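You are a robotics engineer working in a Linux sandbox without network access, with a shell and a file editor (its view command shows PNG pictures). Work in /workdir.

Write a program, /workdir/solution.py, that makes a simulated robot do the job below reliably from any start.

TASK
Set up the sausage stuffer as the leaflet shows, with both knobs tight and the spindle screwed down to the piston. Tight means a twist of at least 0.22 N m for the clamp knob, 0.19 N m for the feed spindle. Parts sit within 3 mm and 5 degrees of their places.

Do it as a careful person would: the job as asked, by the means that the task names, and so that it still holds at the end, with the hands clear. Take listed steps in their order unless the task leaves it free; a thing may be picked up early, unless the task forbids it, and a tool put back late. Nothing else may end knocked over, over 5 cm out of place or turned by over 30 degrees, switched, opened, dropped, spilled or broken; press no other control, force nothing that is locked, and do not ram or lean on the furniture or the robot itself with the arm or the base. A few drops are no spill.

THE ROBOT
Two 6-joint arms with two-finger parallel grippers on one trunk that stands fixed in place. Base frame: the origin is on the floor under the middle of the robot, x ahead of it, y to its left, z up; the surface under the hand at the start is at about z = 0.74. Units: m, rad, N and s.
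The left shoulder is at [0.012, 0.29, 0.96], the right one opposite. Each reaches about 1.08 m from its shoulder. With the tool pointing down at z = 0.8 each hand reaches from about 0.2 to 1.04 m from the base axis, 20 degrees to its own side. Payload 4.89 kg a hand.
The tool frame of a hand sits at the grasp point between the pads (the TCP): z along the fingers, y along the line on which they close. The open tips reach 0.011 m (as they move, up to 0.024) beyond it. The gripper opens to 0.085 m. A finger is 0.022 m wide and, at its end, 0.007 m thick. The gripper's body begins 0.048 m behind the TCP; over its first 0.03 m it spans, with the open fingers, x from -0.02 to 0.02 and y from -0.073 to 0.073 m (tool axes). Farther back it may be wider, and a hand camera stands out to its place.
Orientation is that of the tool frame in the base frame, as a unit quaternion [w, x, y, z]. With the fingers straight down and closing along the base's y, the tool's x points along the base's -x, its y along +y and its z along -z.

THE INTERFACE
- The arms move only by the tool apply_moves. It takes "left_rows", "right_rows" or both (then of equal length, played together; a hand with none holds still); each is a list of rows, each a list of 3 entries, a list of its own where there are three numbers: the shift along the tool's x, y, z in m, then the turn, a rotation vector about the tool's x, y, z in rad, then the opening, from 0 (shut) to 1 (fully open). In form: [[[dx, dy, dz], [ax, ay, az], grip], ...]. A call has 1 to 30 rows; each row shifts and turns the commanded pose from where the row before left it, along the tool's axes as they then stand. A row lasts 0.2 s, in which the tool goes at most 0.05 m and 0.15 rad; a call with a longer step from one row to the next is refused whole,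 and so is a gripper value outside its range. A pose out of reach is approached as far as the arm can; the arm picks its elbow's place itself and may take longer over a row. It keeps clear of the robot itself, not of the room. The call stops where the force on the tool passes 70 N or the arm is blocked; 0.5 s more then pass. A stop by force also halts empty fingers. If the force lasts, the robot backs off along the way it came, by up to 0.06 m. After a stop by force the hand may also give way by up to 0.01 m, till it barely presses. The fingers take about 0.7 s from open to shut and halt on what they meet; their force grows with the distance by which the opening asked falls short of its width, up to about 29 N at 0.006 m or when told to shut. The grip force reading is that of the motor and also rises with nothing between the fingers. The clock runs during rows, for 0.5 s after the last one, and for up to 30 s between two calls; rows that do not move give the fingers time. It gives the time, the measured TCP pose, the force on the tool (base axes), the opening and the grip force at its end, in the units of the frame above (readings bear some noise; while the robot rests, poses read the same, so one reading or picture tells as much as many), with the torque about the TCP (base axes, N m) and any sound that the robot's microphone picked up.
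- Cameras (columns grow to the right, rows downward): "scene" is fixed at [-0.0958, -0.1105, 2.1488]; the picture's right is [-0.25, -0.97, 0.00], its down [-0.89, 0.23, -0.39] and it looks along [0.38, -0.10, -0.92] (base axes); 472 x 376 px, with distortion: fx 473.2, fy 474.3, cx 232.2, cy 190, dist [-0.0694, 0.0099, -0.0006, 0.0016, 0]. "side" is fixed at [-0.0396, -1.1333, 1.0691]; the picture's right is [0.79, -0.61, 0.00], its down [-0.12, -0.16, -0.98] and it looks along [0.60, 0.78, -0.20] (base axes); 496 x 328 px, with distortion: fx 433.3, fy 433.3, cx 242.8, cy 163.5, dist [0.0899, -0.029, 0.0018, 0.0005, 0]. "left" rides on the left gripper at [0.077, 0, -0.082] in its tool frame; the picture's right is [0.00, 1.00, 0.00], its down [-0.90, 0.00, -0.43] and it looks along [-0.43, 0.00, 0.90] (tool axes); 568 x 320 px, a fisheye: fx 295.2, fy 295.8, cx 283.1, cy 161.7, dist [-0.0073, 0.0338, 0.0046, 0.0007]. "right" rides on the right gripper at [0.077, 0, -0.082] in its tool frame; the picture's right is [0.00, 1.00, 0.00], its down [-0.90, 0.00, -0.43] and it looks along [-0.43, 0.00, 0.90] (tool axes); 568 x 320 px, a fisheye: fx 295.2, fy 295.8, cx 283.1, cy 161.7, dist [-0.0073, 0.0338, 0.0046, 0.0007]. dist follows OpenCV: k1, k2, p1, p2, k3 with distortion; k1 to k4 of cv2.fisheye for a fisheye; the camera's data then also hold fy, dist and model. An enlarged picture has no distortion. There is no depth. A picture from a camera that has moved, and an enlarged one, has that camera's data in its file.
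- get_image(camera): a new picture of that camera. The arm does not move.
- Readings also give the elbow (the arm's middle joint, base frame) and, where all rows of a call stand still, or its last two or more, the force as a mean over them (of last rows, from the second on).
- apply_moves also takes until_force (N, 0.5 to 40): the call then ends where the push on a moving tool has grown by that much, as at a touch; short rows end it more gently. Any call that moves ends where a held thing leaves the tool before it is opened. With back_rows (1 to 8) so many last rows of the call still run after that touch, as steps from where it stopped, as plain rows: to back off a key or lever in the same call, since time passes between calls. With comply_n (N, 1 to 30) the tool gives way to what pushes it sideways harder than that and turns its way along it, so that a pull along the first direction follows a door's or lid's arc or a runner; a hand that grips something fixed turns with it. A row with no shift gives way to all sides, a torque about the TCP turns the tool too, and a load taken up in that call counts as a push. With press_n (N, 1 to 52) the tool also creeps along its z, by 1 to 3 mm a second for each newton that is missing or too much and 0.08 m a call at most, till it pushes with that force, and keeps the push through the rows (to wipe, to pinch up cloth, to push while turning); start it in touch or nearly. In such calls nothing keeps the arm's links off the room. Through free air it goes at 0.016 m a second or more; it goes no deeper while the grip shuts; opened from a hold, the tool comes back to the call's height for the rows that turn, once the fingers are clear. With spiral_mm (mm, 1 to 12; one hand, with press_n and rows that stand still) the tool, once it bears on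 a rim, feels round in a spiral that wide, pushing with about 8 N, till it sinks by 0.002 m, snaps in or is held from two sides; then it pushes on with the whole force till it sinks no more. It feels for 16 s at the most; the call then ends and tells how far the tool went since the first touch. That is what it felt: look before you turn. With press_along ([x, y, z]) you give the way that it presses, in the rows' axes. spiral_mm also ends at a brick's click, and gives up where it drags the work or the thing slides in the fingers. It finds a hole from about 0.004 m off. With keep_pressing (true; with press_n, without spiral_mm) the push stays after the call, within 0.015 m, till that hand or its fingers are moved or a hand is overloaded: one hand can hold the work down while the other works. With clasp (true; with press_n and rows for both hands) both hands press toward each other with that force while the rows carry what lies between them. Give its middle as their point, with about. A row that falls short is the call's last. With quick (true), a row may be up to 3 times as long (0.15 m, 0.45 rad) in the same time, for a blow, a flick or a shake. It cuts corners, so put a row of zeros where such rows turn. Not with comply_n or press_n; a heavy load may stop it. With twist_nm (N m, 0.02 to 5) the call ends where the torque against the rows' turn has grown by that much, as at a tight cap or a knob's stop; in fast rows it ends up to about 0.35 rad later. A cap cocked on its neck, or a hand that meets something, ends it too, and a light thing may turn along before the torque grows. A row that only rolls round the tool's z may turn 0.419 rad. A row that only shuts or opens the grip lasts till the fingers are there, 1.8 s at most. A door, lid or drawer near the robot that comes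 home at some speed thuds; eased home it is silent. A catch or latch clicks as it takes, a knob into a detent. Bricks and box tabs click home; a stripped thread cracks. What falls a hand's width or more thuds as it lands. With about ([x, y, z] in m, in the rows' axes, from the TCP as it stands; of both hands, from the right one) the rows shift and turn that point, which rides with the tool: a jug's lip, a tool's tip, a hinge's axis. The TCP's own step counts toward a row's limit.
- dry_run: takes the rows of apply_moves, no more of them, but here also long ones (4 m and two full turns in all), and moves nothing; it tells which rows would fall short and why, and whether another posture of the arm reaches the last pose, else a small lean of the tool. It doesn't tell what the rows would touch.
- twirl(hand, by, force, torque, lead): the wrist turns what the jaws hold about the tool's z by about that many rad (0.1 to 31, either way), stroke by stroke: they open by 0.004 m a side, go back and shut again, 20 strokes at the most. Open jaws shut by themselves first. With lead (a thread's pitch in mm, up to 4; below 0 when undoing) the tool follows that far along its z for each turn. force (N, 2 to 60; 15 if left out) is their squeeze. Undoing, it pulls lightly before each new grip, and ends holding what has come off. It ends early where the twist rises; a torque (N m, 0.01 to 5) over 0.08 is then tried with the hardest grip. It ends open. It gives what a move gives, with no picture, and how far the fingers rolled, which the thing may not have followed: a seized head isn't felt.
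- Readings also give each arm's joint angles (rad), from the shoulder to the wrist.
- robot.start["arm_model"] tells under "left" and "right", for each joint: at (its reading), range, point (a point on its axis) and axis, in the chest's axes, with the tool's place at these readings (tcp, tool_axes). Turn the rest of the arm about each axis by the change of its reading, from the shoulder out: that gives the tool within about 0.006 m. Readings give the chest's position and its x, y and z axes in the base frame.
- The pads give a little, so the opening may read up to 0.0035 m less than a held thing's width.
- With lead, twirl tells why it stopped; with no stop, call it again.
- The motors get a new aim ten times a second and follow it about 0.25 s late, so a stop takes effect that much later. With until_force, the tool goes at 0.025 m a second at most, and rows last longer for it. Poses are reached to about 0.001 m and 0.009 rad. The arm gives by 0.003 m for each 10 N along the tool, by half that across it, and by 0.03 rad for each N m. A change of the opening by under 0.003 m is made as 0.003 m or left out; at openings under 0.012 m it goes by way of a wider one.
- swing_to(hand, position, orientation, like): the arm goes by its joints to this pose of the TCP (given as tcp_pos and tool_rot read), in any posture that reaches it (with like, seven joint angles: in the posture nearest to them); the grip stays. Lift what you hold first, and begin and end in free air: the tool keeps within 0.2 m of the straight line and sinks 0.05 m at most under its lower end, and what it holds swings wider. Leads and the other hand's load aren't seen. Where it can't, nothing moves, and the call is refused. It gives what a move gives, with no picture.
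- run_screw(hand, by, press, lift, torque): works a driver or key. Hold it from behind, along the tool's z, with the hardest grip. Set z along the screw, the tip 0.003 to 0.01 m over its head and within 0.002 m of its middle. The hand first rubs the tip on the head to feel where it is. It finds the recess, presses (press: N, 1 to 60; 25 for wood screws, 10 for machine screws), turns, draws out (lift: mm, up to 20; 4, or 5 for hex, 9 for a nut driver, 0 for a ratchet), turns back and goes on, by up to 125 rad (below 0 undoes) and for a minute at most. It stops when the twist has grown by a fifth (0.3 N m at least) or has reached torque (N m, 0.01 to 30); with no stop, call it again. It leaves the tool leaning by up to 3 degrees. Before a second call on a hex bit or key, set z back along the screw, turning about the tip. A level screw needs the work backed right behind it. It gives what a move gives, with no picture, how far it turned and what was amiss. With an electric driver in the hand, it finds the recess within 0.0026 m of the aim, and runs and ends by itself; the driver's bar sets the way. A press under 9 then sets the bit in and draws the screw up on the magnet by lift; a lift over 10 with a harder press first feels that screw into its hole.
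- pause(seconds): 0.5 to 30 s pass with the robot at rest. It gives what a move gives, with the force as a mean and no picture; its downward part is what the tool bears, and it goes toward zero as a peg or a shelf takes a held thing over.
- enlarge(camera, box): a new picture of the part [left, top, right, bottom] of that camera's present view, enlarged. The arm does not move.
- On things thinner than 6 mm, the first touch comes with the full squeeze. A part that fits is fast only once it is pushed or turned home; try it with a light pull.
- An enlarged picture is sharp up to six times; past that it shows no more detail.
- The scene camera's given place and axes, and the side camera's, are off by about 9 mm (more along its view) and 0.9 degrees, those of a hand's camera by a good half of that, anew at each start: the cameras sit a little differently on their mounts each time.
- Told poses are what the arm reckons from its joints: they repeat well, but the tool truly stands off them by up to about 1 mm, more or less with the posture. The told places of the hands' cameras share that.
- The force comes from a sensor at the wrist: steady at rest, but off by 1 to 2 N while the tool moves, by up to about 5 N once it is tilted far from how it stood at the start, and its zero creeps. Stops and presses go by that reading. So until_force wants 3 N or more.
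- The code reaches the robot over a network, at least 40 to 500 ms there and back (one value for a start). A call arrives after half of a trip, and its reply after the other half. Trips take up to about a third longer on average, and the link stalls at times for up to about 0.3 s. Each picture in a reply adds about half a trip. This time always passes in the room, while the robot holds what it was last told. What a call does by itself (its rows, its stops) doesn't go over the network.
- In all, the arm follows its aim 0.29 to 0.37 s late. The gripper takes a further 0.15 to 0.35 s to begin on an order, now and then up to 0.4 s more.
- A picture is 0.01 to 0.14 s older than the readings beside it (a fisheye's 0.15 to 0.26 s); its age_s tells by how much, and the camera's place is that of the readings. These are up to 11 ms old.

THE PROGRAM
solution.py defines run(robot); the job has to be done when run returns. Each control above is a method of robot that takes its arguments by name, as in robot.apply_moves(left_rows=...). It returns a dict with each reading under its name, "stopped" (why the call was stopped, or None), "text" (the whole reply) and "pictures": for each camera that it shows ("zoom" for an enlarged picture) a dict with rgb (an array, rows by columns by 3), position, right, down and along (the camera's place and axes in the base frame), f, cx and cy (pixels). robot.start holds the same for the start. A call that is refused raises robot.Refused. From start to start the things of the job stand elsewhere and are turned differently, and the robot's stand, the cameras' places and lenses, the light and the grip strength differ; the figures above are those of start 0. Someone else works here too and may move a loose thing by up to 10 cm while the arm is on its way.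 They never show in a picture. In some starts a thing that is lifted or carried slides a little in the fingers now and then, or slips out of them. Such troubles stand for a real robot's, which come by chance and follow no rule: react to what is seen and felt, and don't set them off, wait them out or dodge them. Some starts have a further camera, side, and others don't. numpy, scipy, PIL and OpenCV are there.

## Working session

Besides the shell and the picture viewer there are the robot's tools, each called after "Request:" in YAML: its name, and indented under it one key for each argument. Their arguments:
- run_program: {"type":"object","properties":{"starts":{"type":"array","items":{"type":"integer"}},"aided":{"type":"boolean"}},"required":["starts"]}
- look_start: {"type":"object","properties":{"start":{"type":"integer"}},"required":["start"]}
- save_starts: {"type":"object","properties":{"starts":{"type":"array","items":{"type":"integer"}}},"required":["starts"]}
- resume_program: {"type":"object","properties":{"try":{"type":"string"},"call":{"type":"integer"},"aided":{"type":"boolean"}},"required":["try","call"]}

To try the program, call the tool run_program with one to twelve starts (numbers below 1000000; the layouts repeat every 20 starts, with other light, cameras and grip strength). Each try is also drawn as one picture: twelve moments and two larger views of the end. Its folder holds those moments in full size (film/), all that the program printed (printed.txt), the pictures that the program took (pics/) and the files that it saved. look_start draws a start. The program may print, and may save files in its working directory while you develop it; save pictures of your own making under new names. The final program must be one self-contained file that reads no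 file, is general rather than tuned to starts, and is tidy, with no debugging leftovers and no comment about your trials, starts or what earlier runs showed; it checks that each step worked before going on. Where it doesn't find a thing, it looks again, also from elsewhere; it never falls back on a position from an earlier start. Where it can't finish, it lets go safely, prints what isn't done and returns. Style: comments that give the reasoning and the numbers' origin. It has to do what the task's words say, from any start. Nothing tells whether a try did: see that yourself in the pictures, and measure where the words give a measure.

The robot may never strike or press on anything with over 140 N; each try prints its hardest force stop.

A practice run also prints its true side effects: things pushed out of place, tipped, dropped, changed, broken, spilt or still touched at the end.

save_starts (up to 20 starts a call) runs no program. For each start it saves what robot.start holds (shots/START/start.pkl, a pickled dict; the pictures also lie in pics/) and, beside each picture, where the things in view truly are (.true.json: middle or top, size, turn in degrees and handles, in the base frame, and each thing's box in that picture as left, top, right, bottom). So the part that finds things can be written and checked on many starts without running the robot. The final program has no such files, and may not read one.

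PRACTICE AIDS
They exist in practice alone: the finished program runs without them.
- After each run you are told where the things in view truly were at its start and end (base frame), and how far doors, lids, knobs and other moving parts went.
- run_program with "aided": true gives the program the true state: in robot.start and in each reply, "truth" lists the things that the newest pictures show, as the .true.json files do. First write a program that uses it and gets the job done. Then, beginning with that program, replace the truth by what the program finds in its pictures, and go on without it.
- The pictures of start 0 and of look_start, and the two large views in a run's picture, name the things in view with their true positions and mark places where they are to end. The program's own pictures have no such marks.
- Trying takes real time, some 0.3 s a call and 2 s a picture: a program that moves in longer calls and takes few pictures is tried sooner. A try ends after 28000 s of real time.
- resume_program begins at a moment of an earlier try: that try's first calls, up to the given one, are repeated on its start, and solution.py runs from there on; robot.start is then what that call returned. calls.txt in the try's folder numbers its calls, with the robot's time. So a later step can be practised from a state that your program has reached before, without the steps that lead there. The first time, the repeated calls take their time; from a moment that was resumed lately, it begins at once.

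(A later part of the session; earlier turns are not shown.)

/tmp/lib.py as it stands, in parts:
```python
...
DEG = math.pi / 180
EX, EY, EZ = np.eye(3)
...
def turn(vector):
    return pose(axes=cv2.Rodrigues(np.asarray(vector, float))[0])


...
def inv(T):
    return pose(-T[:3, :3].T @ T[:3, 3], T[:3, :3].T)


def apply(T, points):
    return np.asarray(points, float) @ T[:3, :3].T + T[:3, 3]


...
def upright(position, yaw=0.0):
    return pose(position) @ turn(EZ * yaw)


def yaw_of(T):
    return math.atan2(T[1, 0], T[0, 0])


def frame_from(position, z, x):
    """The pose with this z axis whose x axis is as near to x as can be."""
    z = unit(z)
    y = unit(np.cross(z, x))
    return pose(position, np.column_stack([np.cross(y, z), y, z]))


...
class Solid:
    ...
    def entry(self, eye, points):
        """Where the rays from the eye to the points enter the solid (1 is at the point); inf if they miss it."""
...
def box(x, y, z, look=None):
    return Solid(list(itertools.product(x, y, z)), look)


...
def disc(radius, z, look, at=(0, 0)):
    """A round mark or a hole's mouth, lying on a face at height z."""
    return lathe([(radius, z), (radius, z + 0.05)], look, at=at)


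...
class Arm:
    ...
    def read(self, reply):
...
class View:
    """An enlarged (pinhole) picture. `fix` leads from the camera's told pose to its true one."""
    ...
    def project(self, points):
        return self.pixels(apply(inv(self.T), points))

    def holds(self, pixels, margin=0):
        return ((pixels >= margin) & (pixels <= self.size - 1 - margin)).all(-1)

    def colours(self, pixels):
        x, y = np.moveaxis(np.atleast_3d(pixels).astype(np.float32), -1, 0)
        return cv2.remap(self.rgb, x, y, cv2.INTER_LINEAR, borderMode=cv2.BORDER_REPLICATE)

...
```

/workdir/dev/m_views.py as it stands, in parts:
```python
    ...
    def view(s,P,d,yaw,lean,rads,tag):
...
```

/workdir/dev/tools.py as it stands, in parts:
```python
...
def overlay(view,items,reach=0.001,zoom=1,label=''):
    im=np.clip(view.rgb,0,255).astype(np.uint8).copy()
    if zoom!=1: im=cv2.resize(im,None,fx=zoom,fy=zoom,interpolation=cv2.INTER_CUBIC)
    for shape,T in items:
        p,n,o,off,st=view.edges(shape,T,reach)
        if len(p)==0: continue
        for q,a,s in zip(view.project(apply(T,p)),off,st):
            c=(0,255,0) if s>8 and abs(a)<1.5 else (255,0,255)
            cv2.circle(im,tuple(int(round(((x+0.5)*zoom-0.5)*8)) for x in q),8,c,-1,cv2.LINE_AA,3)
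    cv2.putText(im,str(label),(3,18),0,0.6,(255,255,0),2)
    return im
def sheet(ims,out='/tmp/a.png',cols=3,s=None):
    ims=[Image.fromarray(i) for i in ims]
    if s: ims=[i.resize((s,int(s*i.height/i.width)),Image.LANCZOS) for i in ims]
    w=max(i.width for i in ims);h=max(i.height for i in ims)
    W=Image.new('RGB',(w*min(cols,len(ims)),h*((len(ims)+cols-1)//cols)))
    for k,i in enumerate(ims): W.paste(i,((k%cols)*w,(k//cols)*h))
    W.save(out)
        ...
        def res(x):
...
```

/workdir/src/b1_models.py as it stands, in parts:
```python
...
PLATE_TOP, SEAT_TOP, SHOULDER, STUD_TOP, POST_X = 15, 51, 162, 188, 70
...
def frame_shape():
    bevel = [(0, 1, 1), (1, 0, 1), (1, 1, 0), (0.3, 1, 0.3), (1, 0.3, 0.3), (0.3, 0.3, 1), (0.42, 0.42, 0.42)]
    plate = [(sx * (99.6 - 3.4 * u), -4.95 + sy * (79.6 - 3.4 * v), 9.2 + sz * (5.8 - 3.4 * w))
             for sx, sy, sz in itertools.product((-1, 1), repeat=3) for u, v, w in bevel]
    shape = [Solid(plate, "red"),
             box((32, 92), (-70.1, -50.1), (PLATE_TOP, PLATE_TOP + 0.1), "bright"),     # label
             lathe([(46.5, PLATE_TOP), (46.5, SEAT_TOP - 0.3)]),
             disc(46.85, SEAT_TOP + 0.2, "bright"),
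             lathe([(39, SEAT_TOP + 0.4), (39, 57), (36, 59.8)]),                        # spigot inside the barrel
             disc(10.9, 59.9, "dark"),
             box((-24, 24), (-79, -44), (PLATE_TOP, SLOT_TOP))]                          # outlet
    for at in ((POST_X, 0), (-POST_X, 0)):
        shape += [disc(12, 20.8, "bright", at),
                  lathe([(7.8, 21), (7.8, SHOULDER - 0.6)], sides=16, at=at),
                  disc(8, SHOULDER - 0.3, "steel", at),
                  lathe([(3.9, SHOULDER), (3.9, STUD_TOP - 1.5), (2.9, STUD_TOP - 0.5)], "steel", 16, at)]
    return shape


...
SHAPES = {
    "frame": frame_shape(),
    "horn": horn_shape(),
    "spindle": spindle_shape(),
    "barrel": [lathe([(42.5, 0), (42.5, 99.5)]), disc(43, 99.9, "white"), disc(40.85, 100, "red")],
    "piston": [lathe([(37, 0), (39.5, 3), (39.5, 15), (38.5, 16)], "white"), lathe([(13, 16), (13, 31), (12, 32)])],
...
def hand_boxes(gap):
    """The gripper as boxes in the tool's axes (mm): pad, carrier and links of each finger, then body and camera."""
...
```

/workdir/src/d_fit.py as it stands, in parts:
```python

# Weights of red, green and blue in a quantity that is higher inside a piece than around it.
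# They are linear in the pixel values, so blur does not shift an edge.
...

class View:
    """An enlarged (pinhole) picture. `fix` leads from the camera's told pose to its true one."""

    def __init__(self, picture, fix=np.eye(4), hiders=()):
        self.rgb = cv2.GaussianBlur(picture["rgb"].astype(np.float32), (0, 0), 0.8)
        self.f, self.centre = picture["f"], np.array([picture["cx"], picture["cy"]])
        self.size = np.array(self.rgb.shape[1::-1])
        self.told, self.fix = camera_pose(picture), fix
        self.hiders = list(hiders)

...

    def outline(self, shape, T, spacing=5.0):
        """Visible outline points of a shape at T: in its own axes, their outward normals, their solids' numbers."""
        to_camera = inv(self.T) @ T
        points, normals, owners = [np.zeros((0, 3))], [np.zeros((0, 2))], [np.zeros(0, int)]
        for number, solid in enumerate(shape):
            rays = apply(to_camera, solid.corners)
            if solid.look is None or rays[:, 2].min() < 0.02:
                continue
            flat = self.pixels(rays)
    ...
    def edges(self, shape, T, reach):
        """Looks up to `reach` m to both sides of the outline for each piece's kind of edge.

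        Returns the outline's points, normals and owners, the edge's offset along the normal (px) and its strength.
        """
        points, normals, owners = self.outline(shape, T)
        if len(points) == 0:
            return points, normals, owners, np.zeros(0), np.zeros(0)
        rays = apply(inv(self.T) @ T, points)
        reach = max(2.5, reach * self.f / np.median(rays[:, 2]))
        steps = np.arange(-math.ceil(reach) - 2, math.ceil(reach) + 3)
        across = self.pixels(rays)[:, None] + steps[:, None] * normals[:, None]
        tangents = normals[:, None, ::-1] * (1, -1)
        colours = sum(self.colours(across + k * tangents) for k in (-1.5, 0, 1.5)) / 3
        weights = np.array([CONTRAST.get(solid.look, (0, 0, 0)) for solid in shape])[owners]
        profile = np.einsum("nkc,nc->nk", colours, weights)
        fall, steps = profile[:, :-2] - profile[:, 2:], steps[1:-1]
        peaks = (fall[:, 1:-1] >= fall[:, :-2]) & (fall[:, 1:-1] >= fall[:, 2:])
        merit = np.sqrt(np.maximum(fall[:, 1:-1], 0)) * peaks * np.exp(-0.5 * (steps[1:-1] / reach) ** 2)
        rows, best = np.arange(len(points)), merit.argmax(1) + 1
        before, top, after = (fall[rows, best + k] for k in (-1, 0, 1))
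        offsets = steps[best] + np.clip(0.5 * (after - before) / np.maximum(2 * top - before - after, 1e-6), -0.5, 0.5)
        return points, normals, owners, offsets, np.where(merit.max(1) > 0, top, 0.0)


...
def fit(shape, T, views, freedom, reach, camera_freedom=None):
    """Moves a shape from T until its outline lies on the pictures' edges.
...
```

View /tmp/a.png

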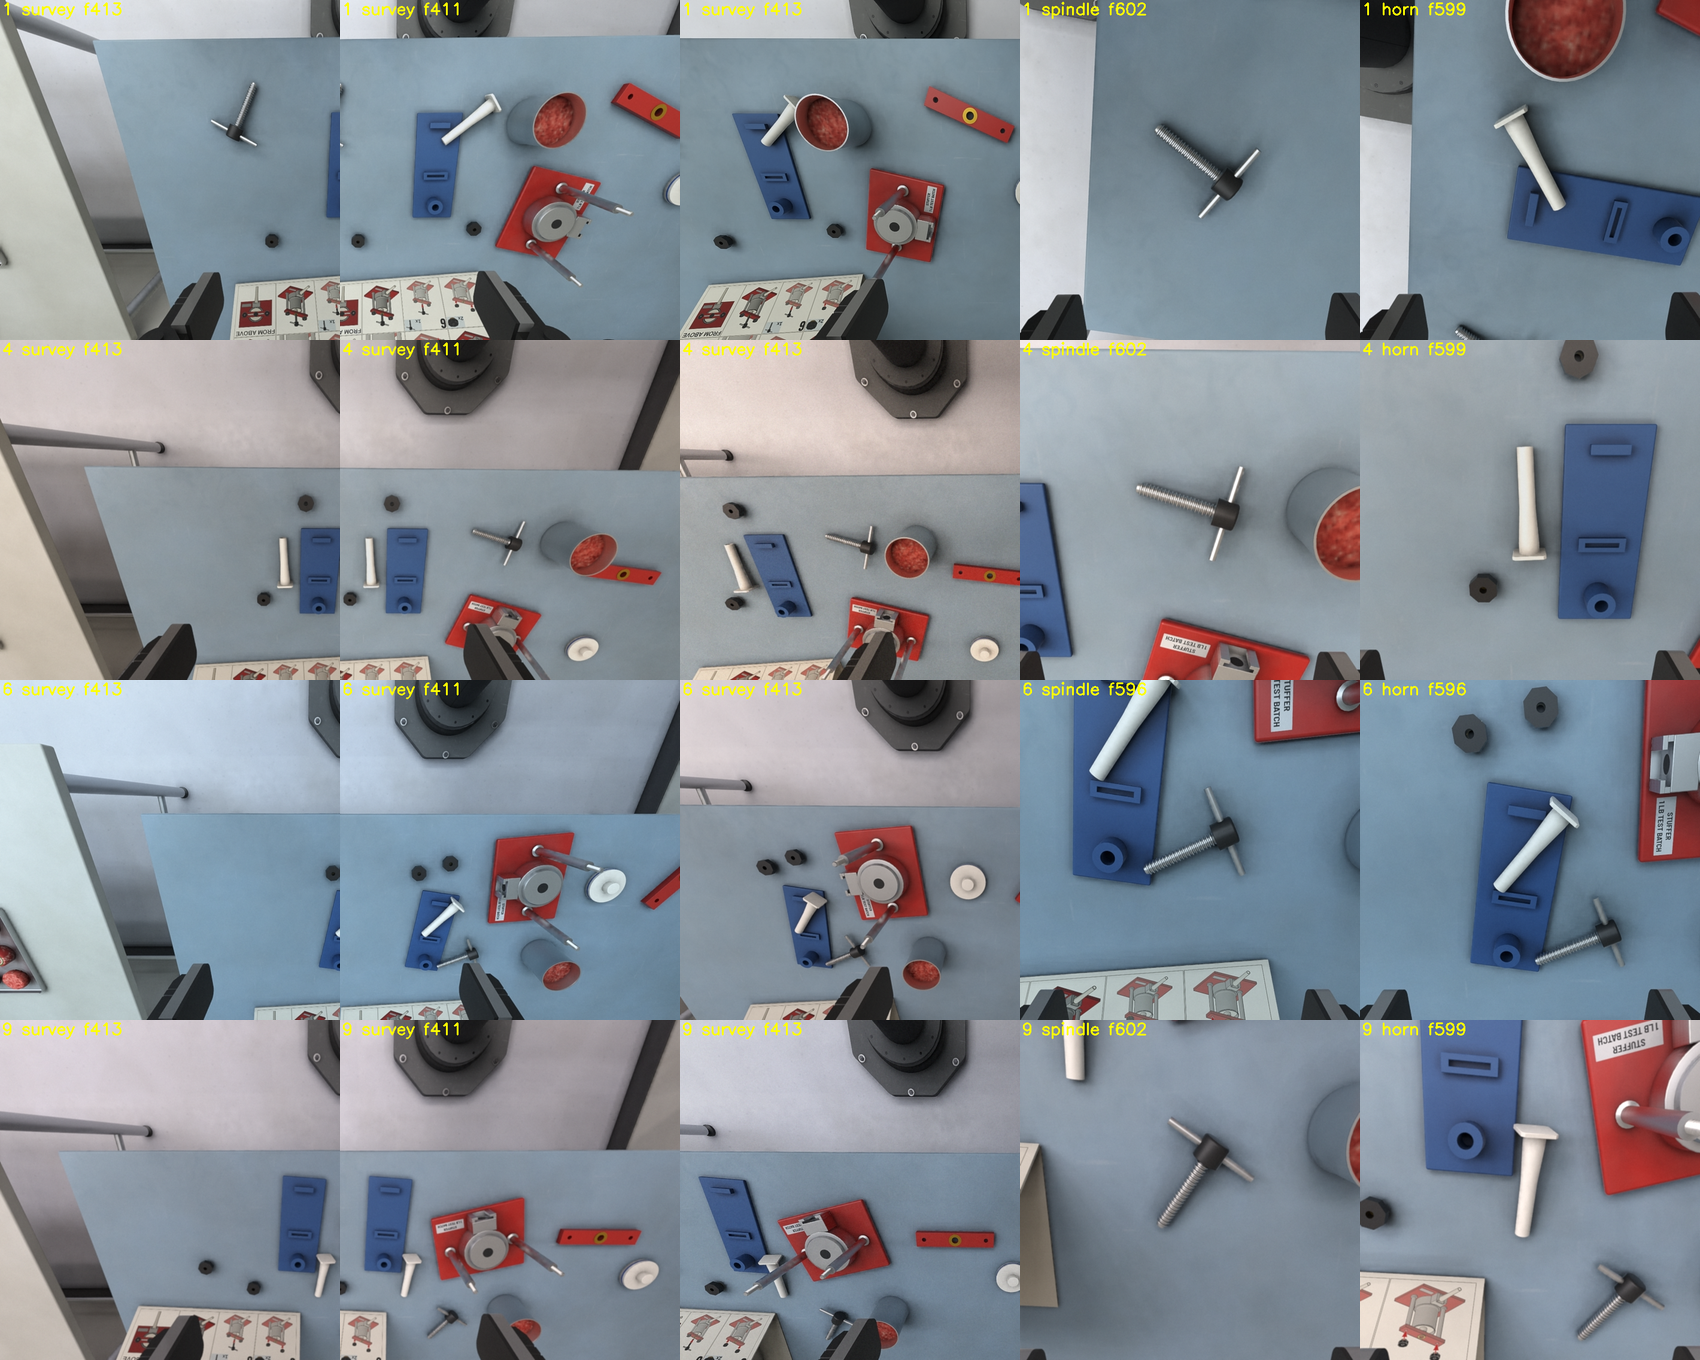

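```bash
cd /workdir; cat > /tmp/t.py <<'E'
exec(open('/workdir/dev/tools.py').read())
ims=[]
def tablecol(vs):
    X,Y=np.meshgrid(np.linspace(.45,.95,50),np.linspace(-.55,.45,100)); P=np.stack([X,Y,X*0+.74],-1).reshape(-1,3); c=[]
    for v in vs:
        px=v.project(P); px=px[v.holds(px)]; c.append(v.colours(px[None])[0])
    return np.median(np.vstack(c),0)
for s,k in ((4,'spindle'),(4,'horn'),(6,'horn'),(9,'spindle'),(4,2),(14,3)):
    V,T0=pickle.load(open(f'/workdir/runs/005_start{s}/views.pkl','rb'))
    tc=tablecol([View(v) for v in V[:4]])
    v=View([v for v in V if v['tag']==k][0] if isinstance(k,str) else V[k])
    n=cv2.GaussianBlur(v.rgb,(0,0),0.7)/tc
    u=np.log((n[...,0]+.05)/(n[...,2]+.05)); l=np.log(n[...,1]+.02)
    ims+=[np.clip(n*[125,145,160],0,255).astype(np.uint8),cv2.applyColorMap(np.clip(128+u*400,0,255).astype(np.uint8),cv2.COLORMAP_TURBO)[...,::-1],cv2.applyColorMap(np.clip(128+l*128,0,255).astype(np.uint8),cv2.COLORMAP_TURBO)[...,::-1]]
    print(s,tc)
sheet(ims,cols=6,s=300)
E
python3 /tmp/t.py
```

```text
4 [132.017 140.824 147.647]
4 [132.017 140.824 147.647]
6 [119.582 148.311 170.784]
9 [127.773 137.85  151.543]
4 [132.017 140.824 147.647]
14 [134.442 144.367 154.385]
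```

View /tmp/a.png

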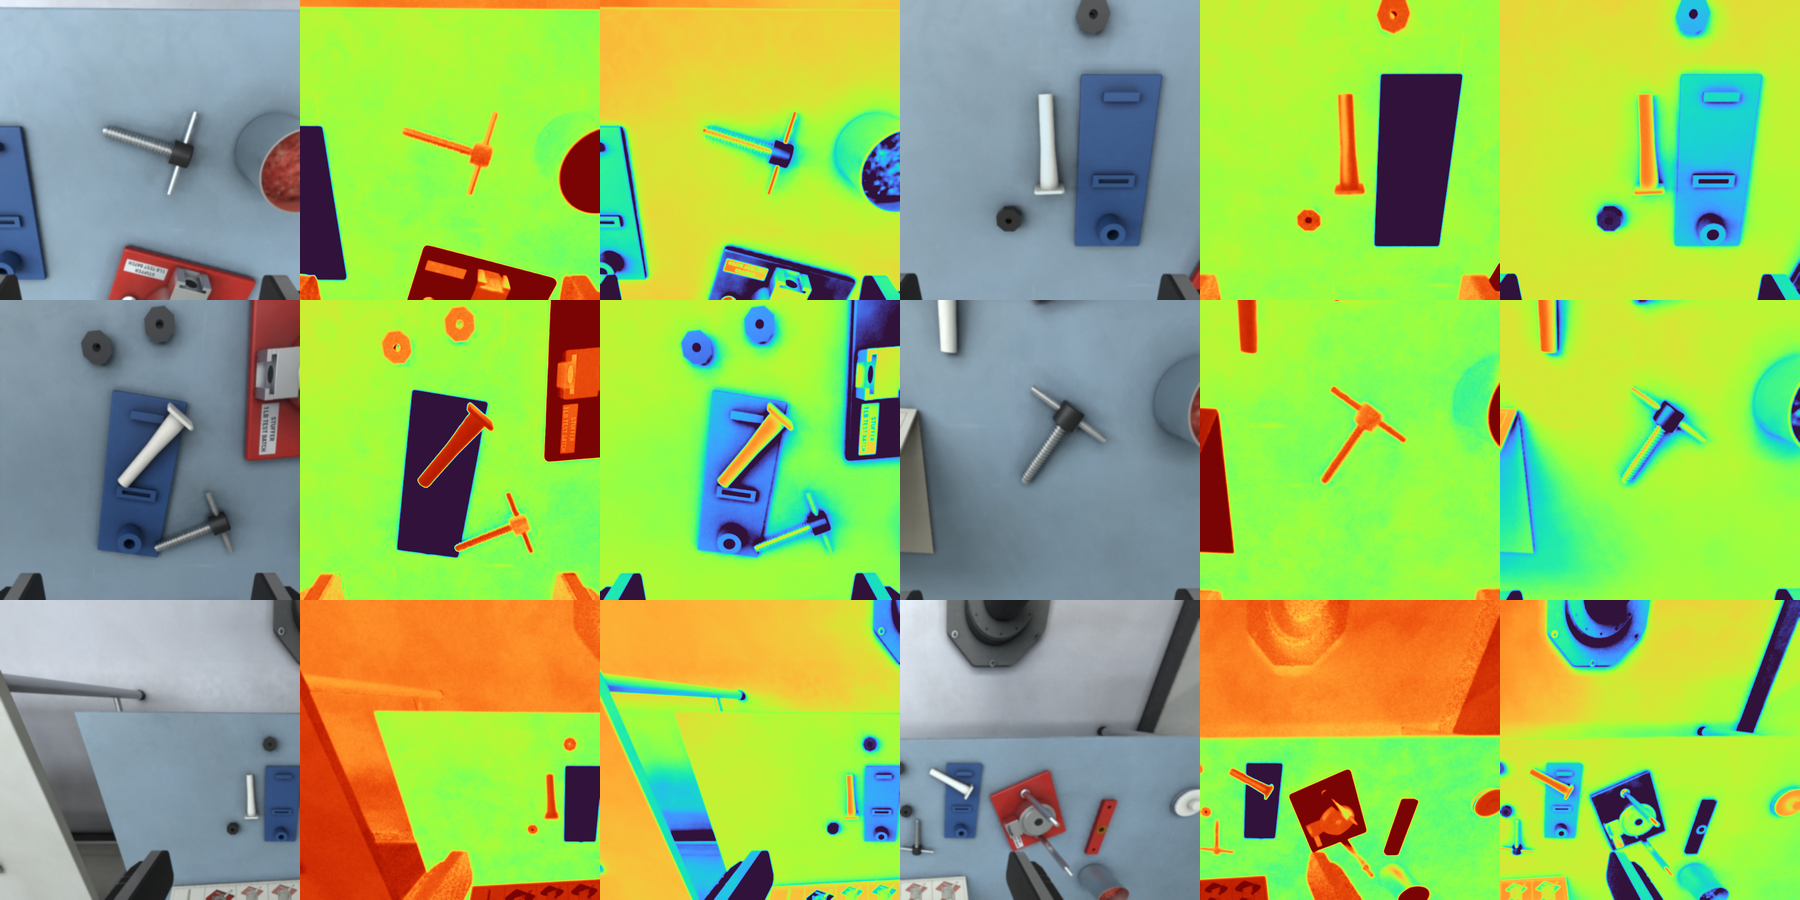

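```bash
cd /workdir; python3 - <<'E'
import re
s=open('src/d_fit.py').read()
a=s.index('# Weights of red'); b=s.index('class View')
s=s[:a]+'''# Colours are taken relative to the table's, which undoes each camera's cast. The blue-grey table then reads
# (1, 1, 1) times its shading, and log(red / blue) is 0 on it and 0.18 on anything white, black or steel.

def warmth(r, g, b):
    return np.log((r + 0.05) / (b + 0.05))


def ramp(value, low, high):
    return np.clip((value - low) / (high - low), 0, 1)


# For each look, the quantities that are higher inside a piece than around it, scaled to about grey levels.
# Any one of them may show the edge: black plastic, for one, shines as bright as the table in glancing light.
CONTRAST = {
    "red": lambda r, g, b: [140 * (r - g)],
    "white": lambda r, g, b: [140 * g, 300 * (r - b)],
    "bright": lambda r, g, b: [140 * g],
    "dark": lambda r, g, b: [-140 * g],
    "black": lambda r, g, b: [-50 * (r + g + b), 25 * ramp(warmth(r, g, b), 0, 0.2)],
    "steel": lambda r, g, b: [45 * ramp(warmth(r, g, b), -0.02, 0.18)],
    "brass": lambda r, g, b: [140 * (g - b)],
    "bore": lambda r, g, b: [140 * (b - g)],
    "hole": lambda r, g, b: [140 * (0.5 * g - r)],
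    "blue": lambda r, g, b: [140 * (b - r)],
}


'''+s[b:]
s=s.replace('''    def __init__(self, picture, fix=np.eye(4), hiders=()):
        self.rgb = cv2.GaussianBlur(picture["rgb"].astype(np.float32), (0, 0), 0.8)
''','''    def __init__(self, picture, fix=np.eye(4), hiders=(), table_colour=(1.0, 1.0, 1.0)):
        self.rgb = cv2.GaussianBlur(picture["rgb"].astype(np.float32), (0, 0), 0.8) / np.float32(table_colour)
''')
a=s.index('        weights = np.array([CONTRAST'); b=s.index('        peaks =')
s=s[:a]+'''        fall, steps = np.zeros((len(points), len(steps) - 2)), steps[1:-1]
        for number in np.unique(owners):
            profiles = np.array(CONTRAST[shape[number].look](*np.moveaxis(colours[owners == number], -1, 0)))
            fall[owners == number] = (profiles[..., :-2] - profiles[..., 2:]).max(0)
'''+s[b:]
s=s.replace('''    def outline(self''','''    def open_pixels(self):
        """False where the hiders (the camera's own fingers) are in the way, with 15 px to spare."""
        u, v = np.meshgrid(*(np.linspace(0, n - 1, n // 8) for n in self.size))
        rays = np.column_stack([(np.column_stack([u.ravel(), v.ravel()]) - self.centre) / self.f, np.ones(u.size)])
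        free = np.ones(u.size, bool)
        for shape, place in self.hiders:
            there = apply(inv(place) @ self.T, np.vstack([np.zeros(3), rays]))
            for solid in shape:
                free &= np.isinf(solid.entry(there[0], there[1:]))
        free = cv2.erode(free.reshape(u.shape).astype(np.uint8), np.ones((5, 5), np.uint8))
        return cv2.resize(free, tuple(self.size), interpolation=cv2.INTER_NEAREST)

    def outline(self''')
open('src/d_fit.py','w').write(s)
s=open('src/b1_models.py').read()
s=s.replace('disc(8, SHOULDER - 0.3, "steel", at)','disc(8, SHOULDER - 0.3, "white", at)')
open('src/b1_models.py','w').write(s)
s=open('dev/tools.py').read()
s=s.replace("np.clip(view.rgb,0,255)","np.clip(view.rgb*([115,135,150] if view.rgb.max()<20 else 1),0,255)")
s+='''
def tablecol(pics):
    X,Y=np.meshgrid(np.linspace(.45,.95,50),np.linspace(-.55,.45,100)); P=np.stack([X,Y,X*0+.74],-1).reshape(-1,3); c=[]
    for v in map(View,pics):
        px=v.project(P); px=px[v.holds(px)]; c.append(v.colours(px[None])[0])
    return np.median(np.vstack(c),0)
def truepose(t):
    return np.array(t['centre'])
'''
open('dev/tools.py','w').write(s)
E
cat > src/e_find.py <<'E'


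# ----------------------------------------------------------------------------
# Finding things: colour templates on a top view give candidates, and the
# outline fit confirms and refines them.
# ----------------------------------------------------------------------------

TABLE_Z = 0.74          # from the task's description


def lying(height, dip):
    """Rest pose of a long part whose z points along +x and down by `dip`, with its own x level."""
    return frame_from((0, 0, height), (math.cos(dip), 0, -math.sin(dip)), EY)


FLAT = (0.01, 0.01, 0.003, 0.003, 0.003, 0.2)       # stands flat on the table
ROUND = (0.01, 0.01, 0.003, 0.003, 0.003, 1e-4)     # the same, with no turn to be seen
LOOSE = (0.008, 0.008, 0.008, 0.15, 0.15, 0.2)      # may lean on the drying board

# name: rest pose, height of its outline (m), turn after which its template repeats (degrees),
# colour of its surroundings, freedom in the fit
SEARCH = {
    "frame": (np.eye(4), 0.015, 180, "not red", FLAT),
    "barrel": (np.eye(4), 0.100, 0, "not red", ROUND),
    "bridge": (np.eye(4), 0.010, 180, "not red", FLAT),
    "piston": (np.eye(4), 0.012, 0, "ground", ROUND),
    "horn": (lying(0.020, 5 * DEG), 0.016, 360, "ground", LOOSE),
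    "spindle": (lying(0.009, -4 * DEG), 0.014, 360, "ground", LOOSE),
    "knob": (np.eye(4), 0.014, 0, "ground", FLAT),
    "board": (np.eye(4), 0.006, 180, "not blue", FLAT),
}


def colour_maps(rgb):
    """How well each pixel (0 to 1) agrees with each look."""
    r, g, b = np.moveaxis(rgb, -1, 0)
    warm = warmth(r, g, b)
    red = ramp(np.log((r + 0.05) / (g + 0.05)), 0.25, 0.5)
    brass = ramp(np.log((g + 0.05) / (b + 0.05)), 0.4, 0.7)
    blue = ramp(-warm, 0.15, 0.3)
    ground = 1 - ramp(warm, 0.06, 0.12)
    neutral = (1 - ground) * (1 - red) * (1 - brass)
    return {"red": red, "not red": 1 - red, "blue": blue, "not blue": 1 - blue, "brass": brass,
            "ground": ground, "table": ground * (1 - blue), "steel": neutral, "bright": 1 - red,
            "white": neutral * ramp(g, 0.7, 1.0), "black": neutral * (1 - ramp(g, 0.8, 1.2))}


class TopView:
    """The colour maps of a picture on a level plane, `cell` m to the pixel; rows run along y, columns along x."""

    def __init__(self, view, z, cell):
        corners = np.array([[u, v] for u in (0, view.size[0]) for v in (0, view.size[1])])
        rays = np.column_stack([(corners - view.centre) / view.f, np.ones(4)]) @ view.T[:3, :3].T
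        eye = view.T[:3, 3]
        spots = eye[:2] + np.clip(rays[:, :2] * (eye[2] - z) / np.maximum(-rays[:, 2:], 0.05), -0.55, 0.55)
        self.corner, self.cell = spots.min(0), cell
        x, y = np.meshgrid(*(np.arange(low, high, cell) for low, high in zip(spots.min(0), spots.max(0))))
        pixels = view.project(np.column_stack([x.ravel(), y.ravel(), np.full(x.size, z)])).reshape(*x.shape, 2)
        self.known = cv2.remap(view.open_pixels(), *np.moveaxis(pixels.astype(np.float32), -1, 0), cv2.INTER_NEAREST) > 0
        self.maps = {look: np.where(self.known, values, np.float32(0.45))
                     for look, values in colour_maps(view.colours(pixels)).items()}

    def template(self, shape, T, around):
        """Masks by look for a shape seen from above; with `around`, also one for a band 6 to 14 mm outside it."""
        half = int(max(np.linalg.norm(apply(T, solid.corners)[:, :2], axis=1).max() for solid in shape) / self.cell) + 9
        labels = np.zeros((2 * half + 1,) * 2, np.uint8)
        looks = [None] + sorted({solid.look for solid in shape if solid.look in self.maps})
        for solid in sorted(shape, key=lambda s: apply(T, s.corners)[:, 2].max()):
            flat = np.int32((apply(T, solid.corners)[:, :2] / self.cell + half) * 16)
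            cv2.fillConvexPoly(labels, cv2.convexHull(flat), 1 + (looks.index(solid.look) if solid.look in looks else 0), shift=4)
        masks = [(look, labels == 1 + k) for k, look in enumerate(looks) if look]
        if around:
            away = cv2.distanceTransform(np.uint8(labels == 0), cv2.DIST_L2, 3) * self.cell
            masks.append((around, (away > 0.006) & (away < 0.014)))
        return [(look, np.float32(mask / mask.sum())) for look, mask in masks if mask.any()]

    def matches(self, shape, rest, yaws, around, count):
        """The best few (score, x and y, yaw), at least 3 cm apart."""
        scores = []
        for yaw in yaws:
            shares = [cv2.filter2D(self.maps[look], -1, mask, borderType=cv2.BORDER_CONSTANT)
                      for look, mask in self.template(shape, turn(EZ * yaw) @ rest, around)]
            scores.append(np.prod(np.maximum(shares, 0), axis=0) ** (1 / len(shares)))
        best, which, found = np.max(scores, axis=0), np.argmax(scores, axis=0), []
        for _ in range(count):
            row, column = np.unravel_index(best.argmax(), best.shape)
            found.append((best[row, column], self.corner + self.cell * np.array([column, row]), yaws[which[row, column]]))
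            cv2.circle(best, (int(column), int(row)), int(0.03 / self.cell), 0, -1)
        return found


def variants(name, T):
    """Poses that look alike in a template, and so all have to be tried in the fit."""
    if name in ("frame", "board"):
        return [T, T @ turn(EZ * math.pi)]
    if name == "knob":
        return [T @ turn(EZ * a * DEG) for a in (0, 15, 30)]
    if name == "horn":
        return [T @ turn(EZ * a * DEG) for a in (0, -20, 20, 45)]
    if name == "spindle":
        return [T @ turn(EZ * a * DEG) for a in (-12, 12)]
    return [T]


def best_fit(name, guesses, views, freedom, reach):
    return max((fit(SHAPES[name], T, views, freedom, reach) for T in guesses), key=lambda result: result[1])


def find(name, view, table_z):
    """All (quality, pose) of things of this name in the picture, the best first."""
    rest, height, period, around, freedom = SEARCH[name]
    top = TopView(view, table_z + height, 0.004 if name in ("frame", "board") else 0.002)
    yaws = np.arange(0, max(period, 1), 10) * DEG
    found = []
    for score, spot, yaw in top.matches(SHAPES[name], rest, yaws, around, 4 if name == "knob" else 2):
        if score > 0.6:
            T, share = best_fit(name, variants(name, upright((*spot, table_z), yaw) @ rest), [view], freedom, 0.007)
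            found.append((score * share, T, score, share))
    return sorted((item for item in found if item[0] > 0.3), key=lambda item: -item[0])


def find_leaflet(view, table_z):
    """(quality, pose) of the leaflet, by its lower edge: 0.42 m of white with table before it and beside it."""
    edge = [box((3, 11), (-205, 205), (0, 1), "steel"), box((-26, -6), (-210, 210), (0, 1), "ground"),
            *(box((-10, 4), (side * 222, side * 240), (0, 1), "table") for side in (-1, 1))]
    score, spot, yaw = TopView(view, table_z, 0.004).matches(edge, np.eye(4), np.arange(-45, 46, 2.5) * DEG, None, 1)[0]
    return score, upright((*spot, table_z), yaw)
E
cat > /tmp/t.py <<'E'
exec(open('/workdir/dev/tools.py').read())
import time
np.set_printoptions(precision=2)
for s in map(int,sys.argv[1:]):
    V,T0=pickle.load(open(f'/workdir/runs/005_start{s}/views.pkl','rb'))
    tc={'right':tablecol(V[:4]),'left':tablecol(V[4:8])}
    hid=[box(*b) for b in hand_boxes(0.085)[:-1]]
    t0=time.time(); res={n:[] for n in SEARCH}; lf=[]
    for v in V[:8]:
        w=View(v,hiders=[(hid,v['T'])],table_colour=tc[v['side']])
        for n in SEARCH:
            for q,T,sc,sh in find(n,w,0.74):
                c=apply(T,np.vstack([x.corners for x in SHAPES[n]])); c=(c.min(0)+c.max(0))/2
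                d=min(np.linalg.norm(c[:2]-t['centre'][:2]) for t in T0 if n in t['name'])
                res[n].append((d<0.035,round(float(sc),2),round(sh,2)))
        q,T=find_leaflet(w,0.74); lf.append((round(float(q),2),np.round(apply(T,[.096,0,0])[:2],2).tolist(),round(yaw_of(T)/DEG-90)))
    print('==',s,round(time.time()-t0),'s', 'leaf',sorted(lf)[::-1][:3],[(t['centre'][:2],t['yaw']) for t in T0 if 'leaf' in t['name']])
    for n in res:
        g=sorted([r[1:] for r in res[n] if r[0]],key=lambda r:-r[0]*r[1]); b=sorted([r[1:] for r in res[n] if not r[0]],key=lambda r:-r[0]*r[1])
        print(f' {n} {g[0] if g else None}x{len(g)}',f'BAD{b[0]}' if b else '',end=';')
    print()
E
(python3 /tmp/t.py 0 1 2 3 4 5 > /tmp/o1 &  python3 /tmp/t.py 6 7 8 9 14 17 > /tmp/o2; wait) ; cat /tmp/o1 /tmp/o2
```

```text
== 0 22 s leaf [(1.0, [0.74, -0.59], -92), (0.99, [0.73, -0.6], -92), (0.9, [1.08, -0.01], -90)] [([0.74, -0.588], -92.0)]
 frame (0.72, 0.88)x1 ; barrel (0.8, 0.85)x2 ; bridge (0.94, 1.0)x2 ; piston (0.99, 0.82)x4 ; horn (0.96, 1.0)x2 BAD(0.69, 0.51); spindle (0.78, 0.73)x1 ; knob (0.91, 0.95)x5 BAD(0.79, 0.77); board (0.92, 0.87)x2 ;
== 1 24 s leaf [(0.9, [0.86, -0.14], -88), (0.88, [0.86, -0.12], -88), (0.83, [1.12, 0.41], -90)] [([0.877, -0.233], -85.0)]
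 frame Nonex0 ; barrel (0.79, 0.84)x2 ; bridge (0.92, 1.0)x3 ; piston (0.96, 0.62)x2 ; horn (0.95, 0.95)x4 BAD(0.7, 0.51); spindle Nonex0 ; knob (0.82, 1.0)x8 BAD(0.73, 0.63); board (0.94, 0.65)x3 BAD(0.71, 0.46);
== 2 23 s leaf [(0.88, [0.97, -0.13], -88), (0.79, [1.22, 0.14], -88), (0.79, [0.97, -0.04], -88)] []
 frame Nonex0 ; barrel (0.82, 1.0)x4 ; bridge (0.94, 1.0)x2 ; piston (0.91, 0.81)x2 ; horn (0.95, 1.0)x4 BAD(0.69, 0.6); spindle (0.76, 0.79)x4 ; knob (0.92, 0.95)x10 BAD(0.8, 0.72); board (0.99, 0.94)x6 ;
== 3 23 s leaf [(0.9, [1.0, -0.43], -88), (0.82, [0.99, -0.14], -90), (0.8, [1.0, -0.39], -88)] []
 frame Nonex0 ; barrel (0.95, 0.8)x2 ; bridge (0.95, 0.99)x4 ; piston (1.0, 0.81)x2 ; horn (0.92, 1.0)x8 BAD(0.67, 0.56); spindle (0.76, 0.89)x4 ; knob (0.9, 1.0)x8 BAD(0.78, 0.78); board (0.88, 0.98)x8 ;
== 4 22 s leaf [(0.92, [1.03, -0.4], -82), (0.77, [1.02, -0.39], -85), (0.76, [1.27, 0.38], -92)] [([1.018, -0.345], -85.0)]
 frame Nonex0 ; barrel (0.72, 0.95)x4 ; bridge (0.94, 1.0)x4 ; piston (0.98, 0.82)x4 ; horn (0.95, 0.98)x8 BAD(0.67, 0.55); spindle (0.77, 0.89)x4 ; knob (0.93, 1.0)x8 BAD(0.81, 0.82); board (0.99, 1.0)x11 ;
== 5 23 s leaf [(0.84, [1.04, -0.38], -72), (0.84, [0.98, -0.13], -82), (0.82, [0.96, -0.08], -80)] []
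 frame Nonex0 ; barrel (0.75, 0.99)x3 ; bridge (0.97, 1.0)x4 ; piston (0.96, 0.86)x4 ; horn (0.96, 1.0)x8 BAD(0.7, 0.45); spindle (0.74, 0.98)x2 ; knob (0.84, 1.0)x9 BAD(0.75, 0.69); board (0.91, 0.87)x4 BAD(0.8, 0.55);
== 6 25 s leaf [(0.93, [1.03, -0.14], -88), (0.86, [1.01, -0.05], -88), (0.79, [1.03, -0.16], -88)] []
 frame Nonex0 ; barrel (0.86, 0.97)x2 BAD(0.78, 0.47); bridge (0.97, 1.0)x2 ; piston (0.98, 1.0)x6 ; horn (0.95, 1.0)x8 BAD(0.68, 0.49); spindle (0.76, 0.96)x2 BAD(0.66, 0.48); knob (0.87, 0.92)x9 BAD(0.78, 0.74); board (0.89, 0.65)x5 ;
== 7 24 s leaf [(0.87, [1.09, -0.13], -100), (0.82, [1.05, -0.42], -95), (0.76, [1.12, -0.07], -100)] []
 frame Nonex0 ; barrel (0.86, 0.94)x4 ; bridge (0.98, 1.0)x4 ; piston (0.99, 1.0)x4 ; horn (0.95, 1.0)x4 BAD(0.67, 0.53); spindle (0.79, 0.88)x4 ; knob (0.9, 1.0)x8 BAD(0.82, 0.88); board (0.99, 0.99)x10 ;
== 8 22 s leaf [(0.9, [0.98, -0.44], -100), (0.83, [1.05, -0.17], -108), (0.82, [0.97, -0.48], -100)] []
 frame Nonex0 ; barrel (0.81, 0.92)x3 ; bridge (0.94, 0.99)x4 ; piston (0.98, 0.76)x3 ; horn (0.96, 0.98)x4 BAD(0.68, 0.5); spindle (0.81, 0.92)x2 ; knob (0.89, 1.0)x10 BAD(0.79, 0.73); board (0.97, 0.88)x8 ;
== 9 22 s leaf [(0.99, [0.9, -0.51], -92), (0.86, [0.9, -0.49], -95), (0.74, [1.28, 0.15], -90)] [([0.897, -0.483], -93.0)]
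 frame (0.64, 0.55)x1 ; barrel (0.91, 0.94)x2 ; bridge (0.96, 1.0)x6 ; piston (0.98, 1.0)x4 ; horn (0.98, 1.0)x11 ; spindle (0.78, 0.97)x3 ; knob (0.9, 1.0)x4 BAD(0.79, 0.81); board (0.95, 1.0)x7 BAD(0.83, 0.61);
== 14 23 s leaf [(0.98, [1.01, -0.41], -85), (0.81, [1.0, -0.39], -85), (0.71, [1.0, -0.14], -90)] []
 frame (0.67, 0.81)x1 ; barrel (0.76, 1.0)x2 ; bridge (0.98, 1.0)x6 ; piston (0.98, 0.74)x2 ; horn (0.97, 0.98)x9 ; spindle (0.74, 0.95)x4 ; knob (0.88, 0.89)x5 BAD(0.78, 0.75); board (0.91, 0.96)x7 BAD(0.82, 0.53);
== 17 22 s leaf [(0.86, [0.92, -0.43], -92), (0.84, [0.94, -0.15], -98), (0.83, [0.92, -0.46], -92)] [([0.926, -0.291], -95.0)]
 frame Nonex0 ; barrel (0.88, 0.92)x3 ; bridge (0.94, 1.0)x2 ; piston (0.97, 1.0)x4 ; horn (0.94, 1.0)x4 BAD(0.7, 0.59); spindle (0.79, 0.76)x2 ; knob (0.85, 1.0)x4 BAD(0.78, 0.81); board (0.9, 0.89)x5 BAD(0.76, 0.53);
```

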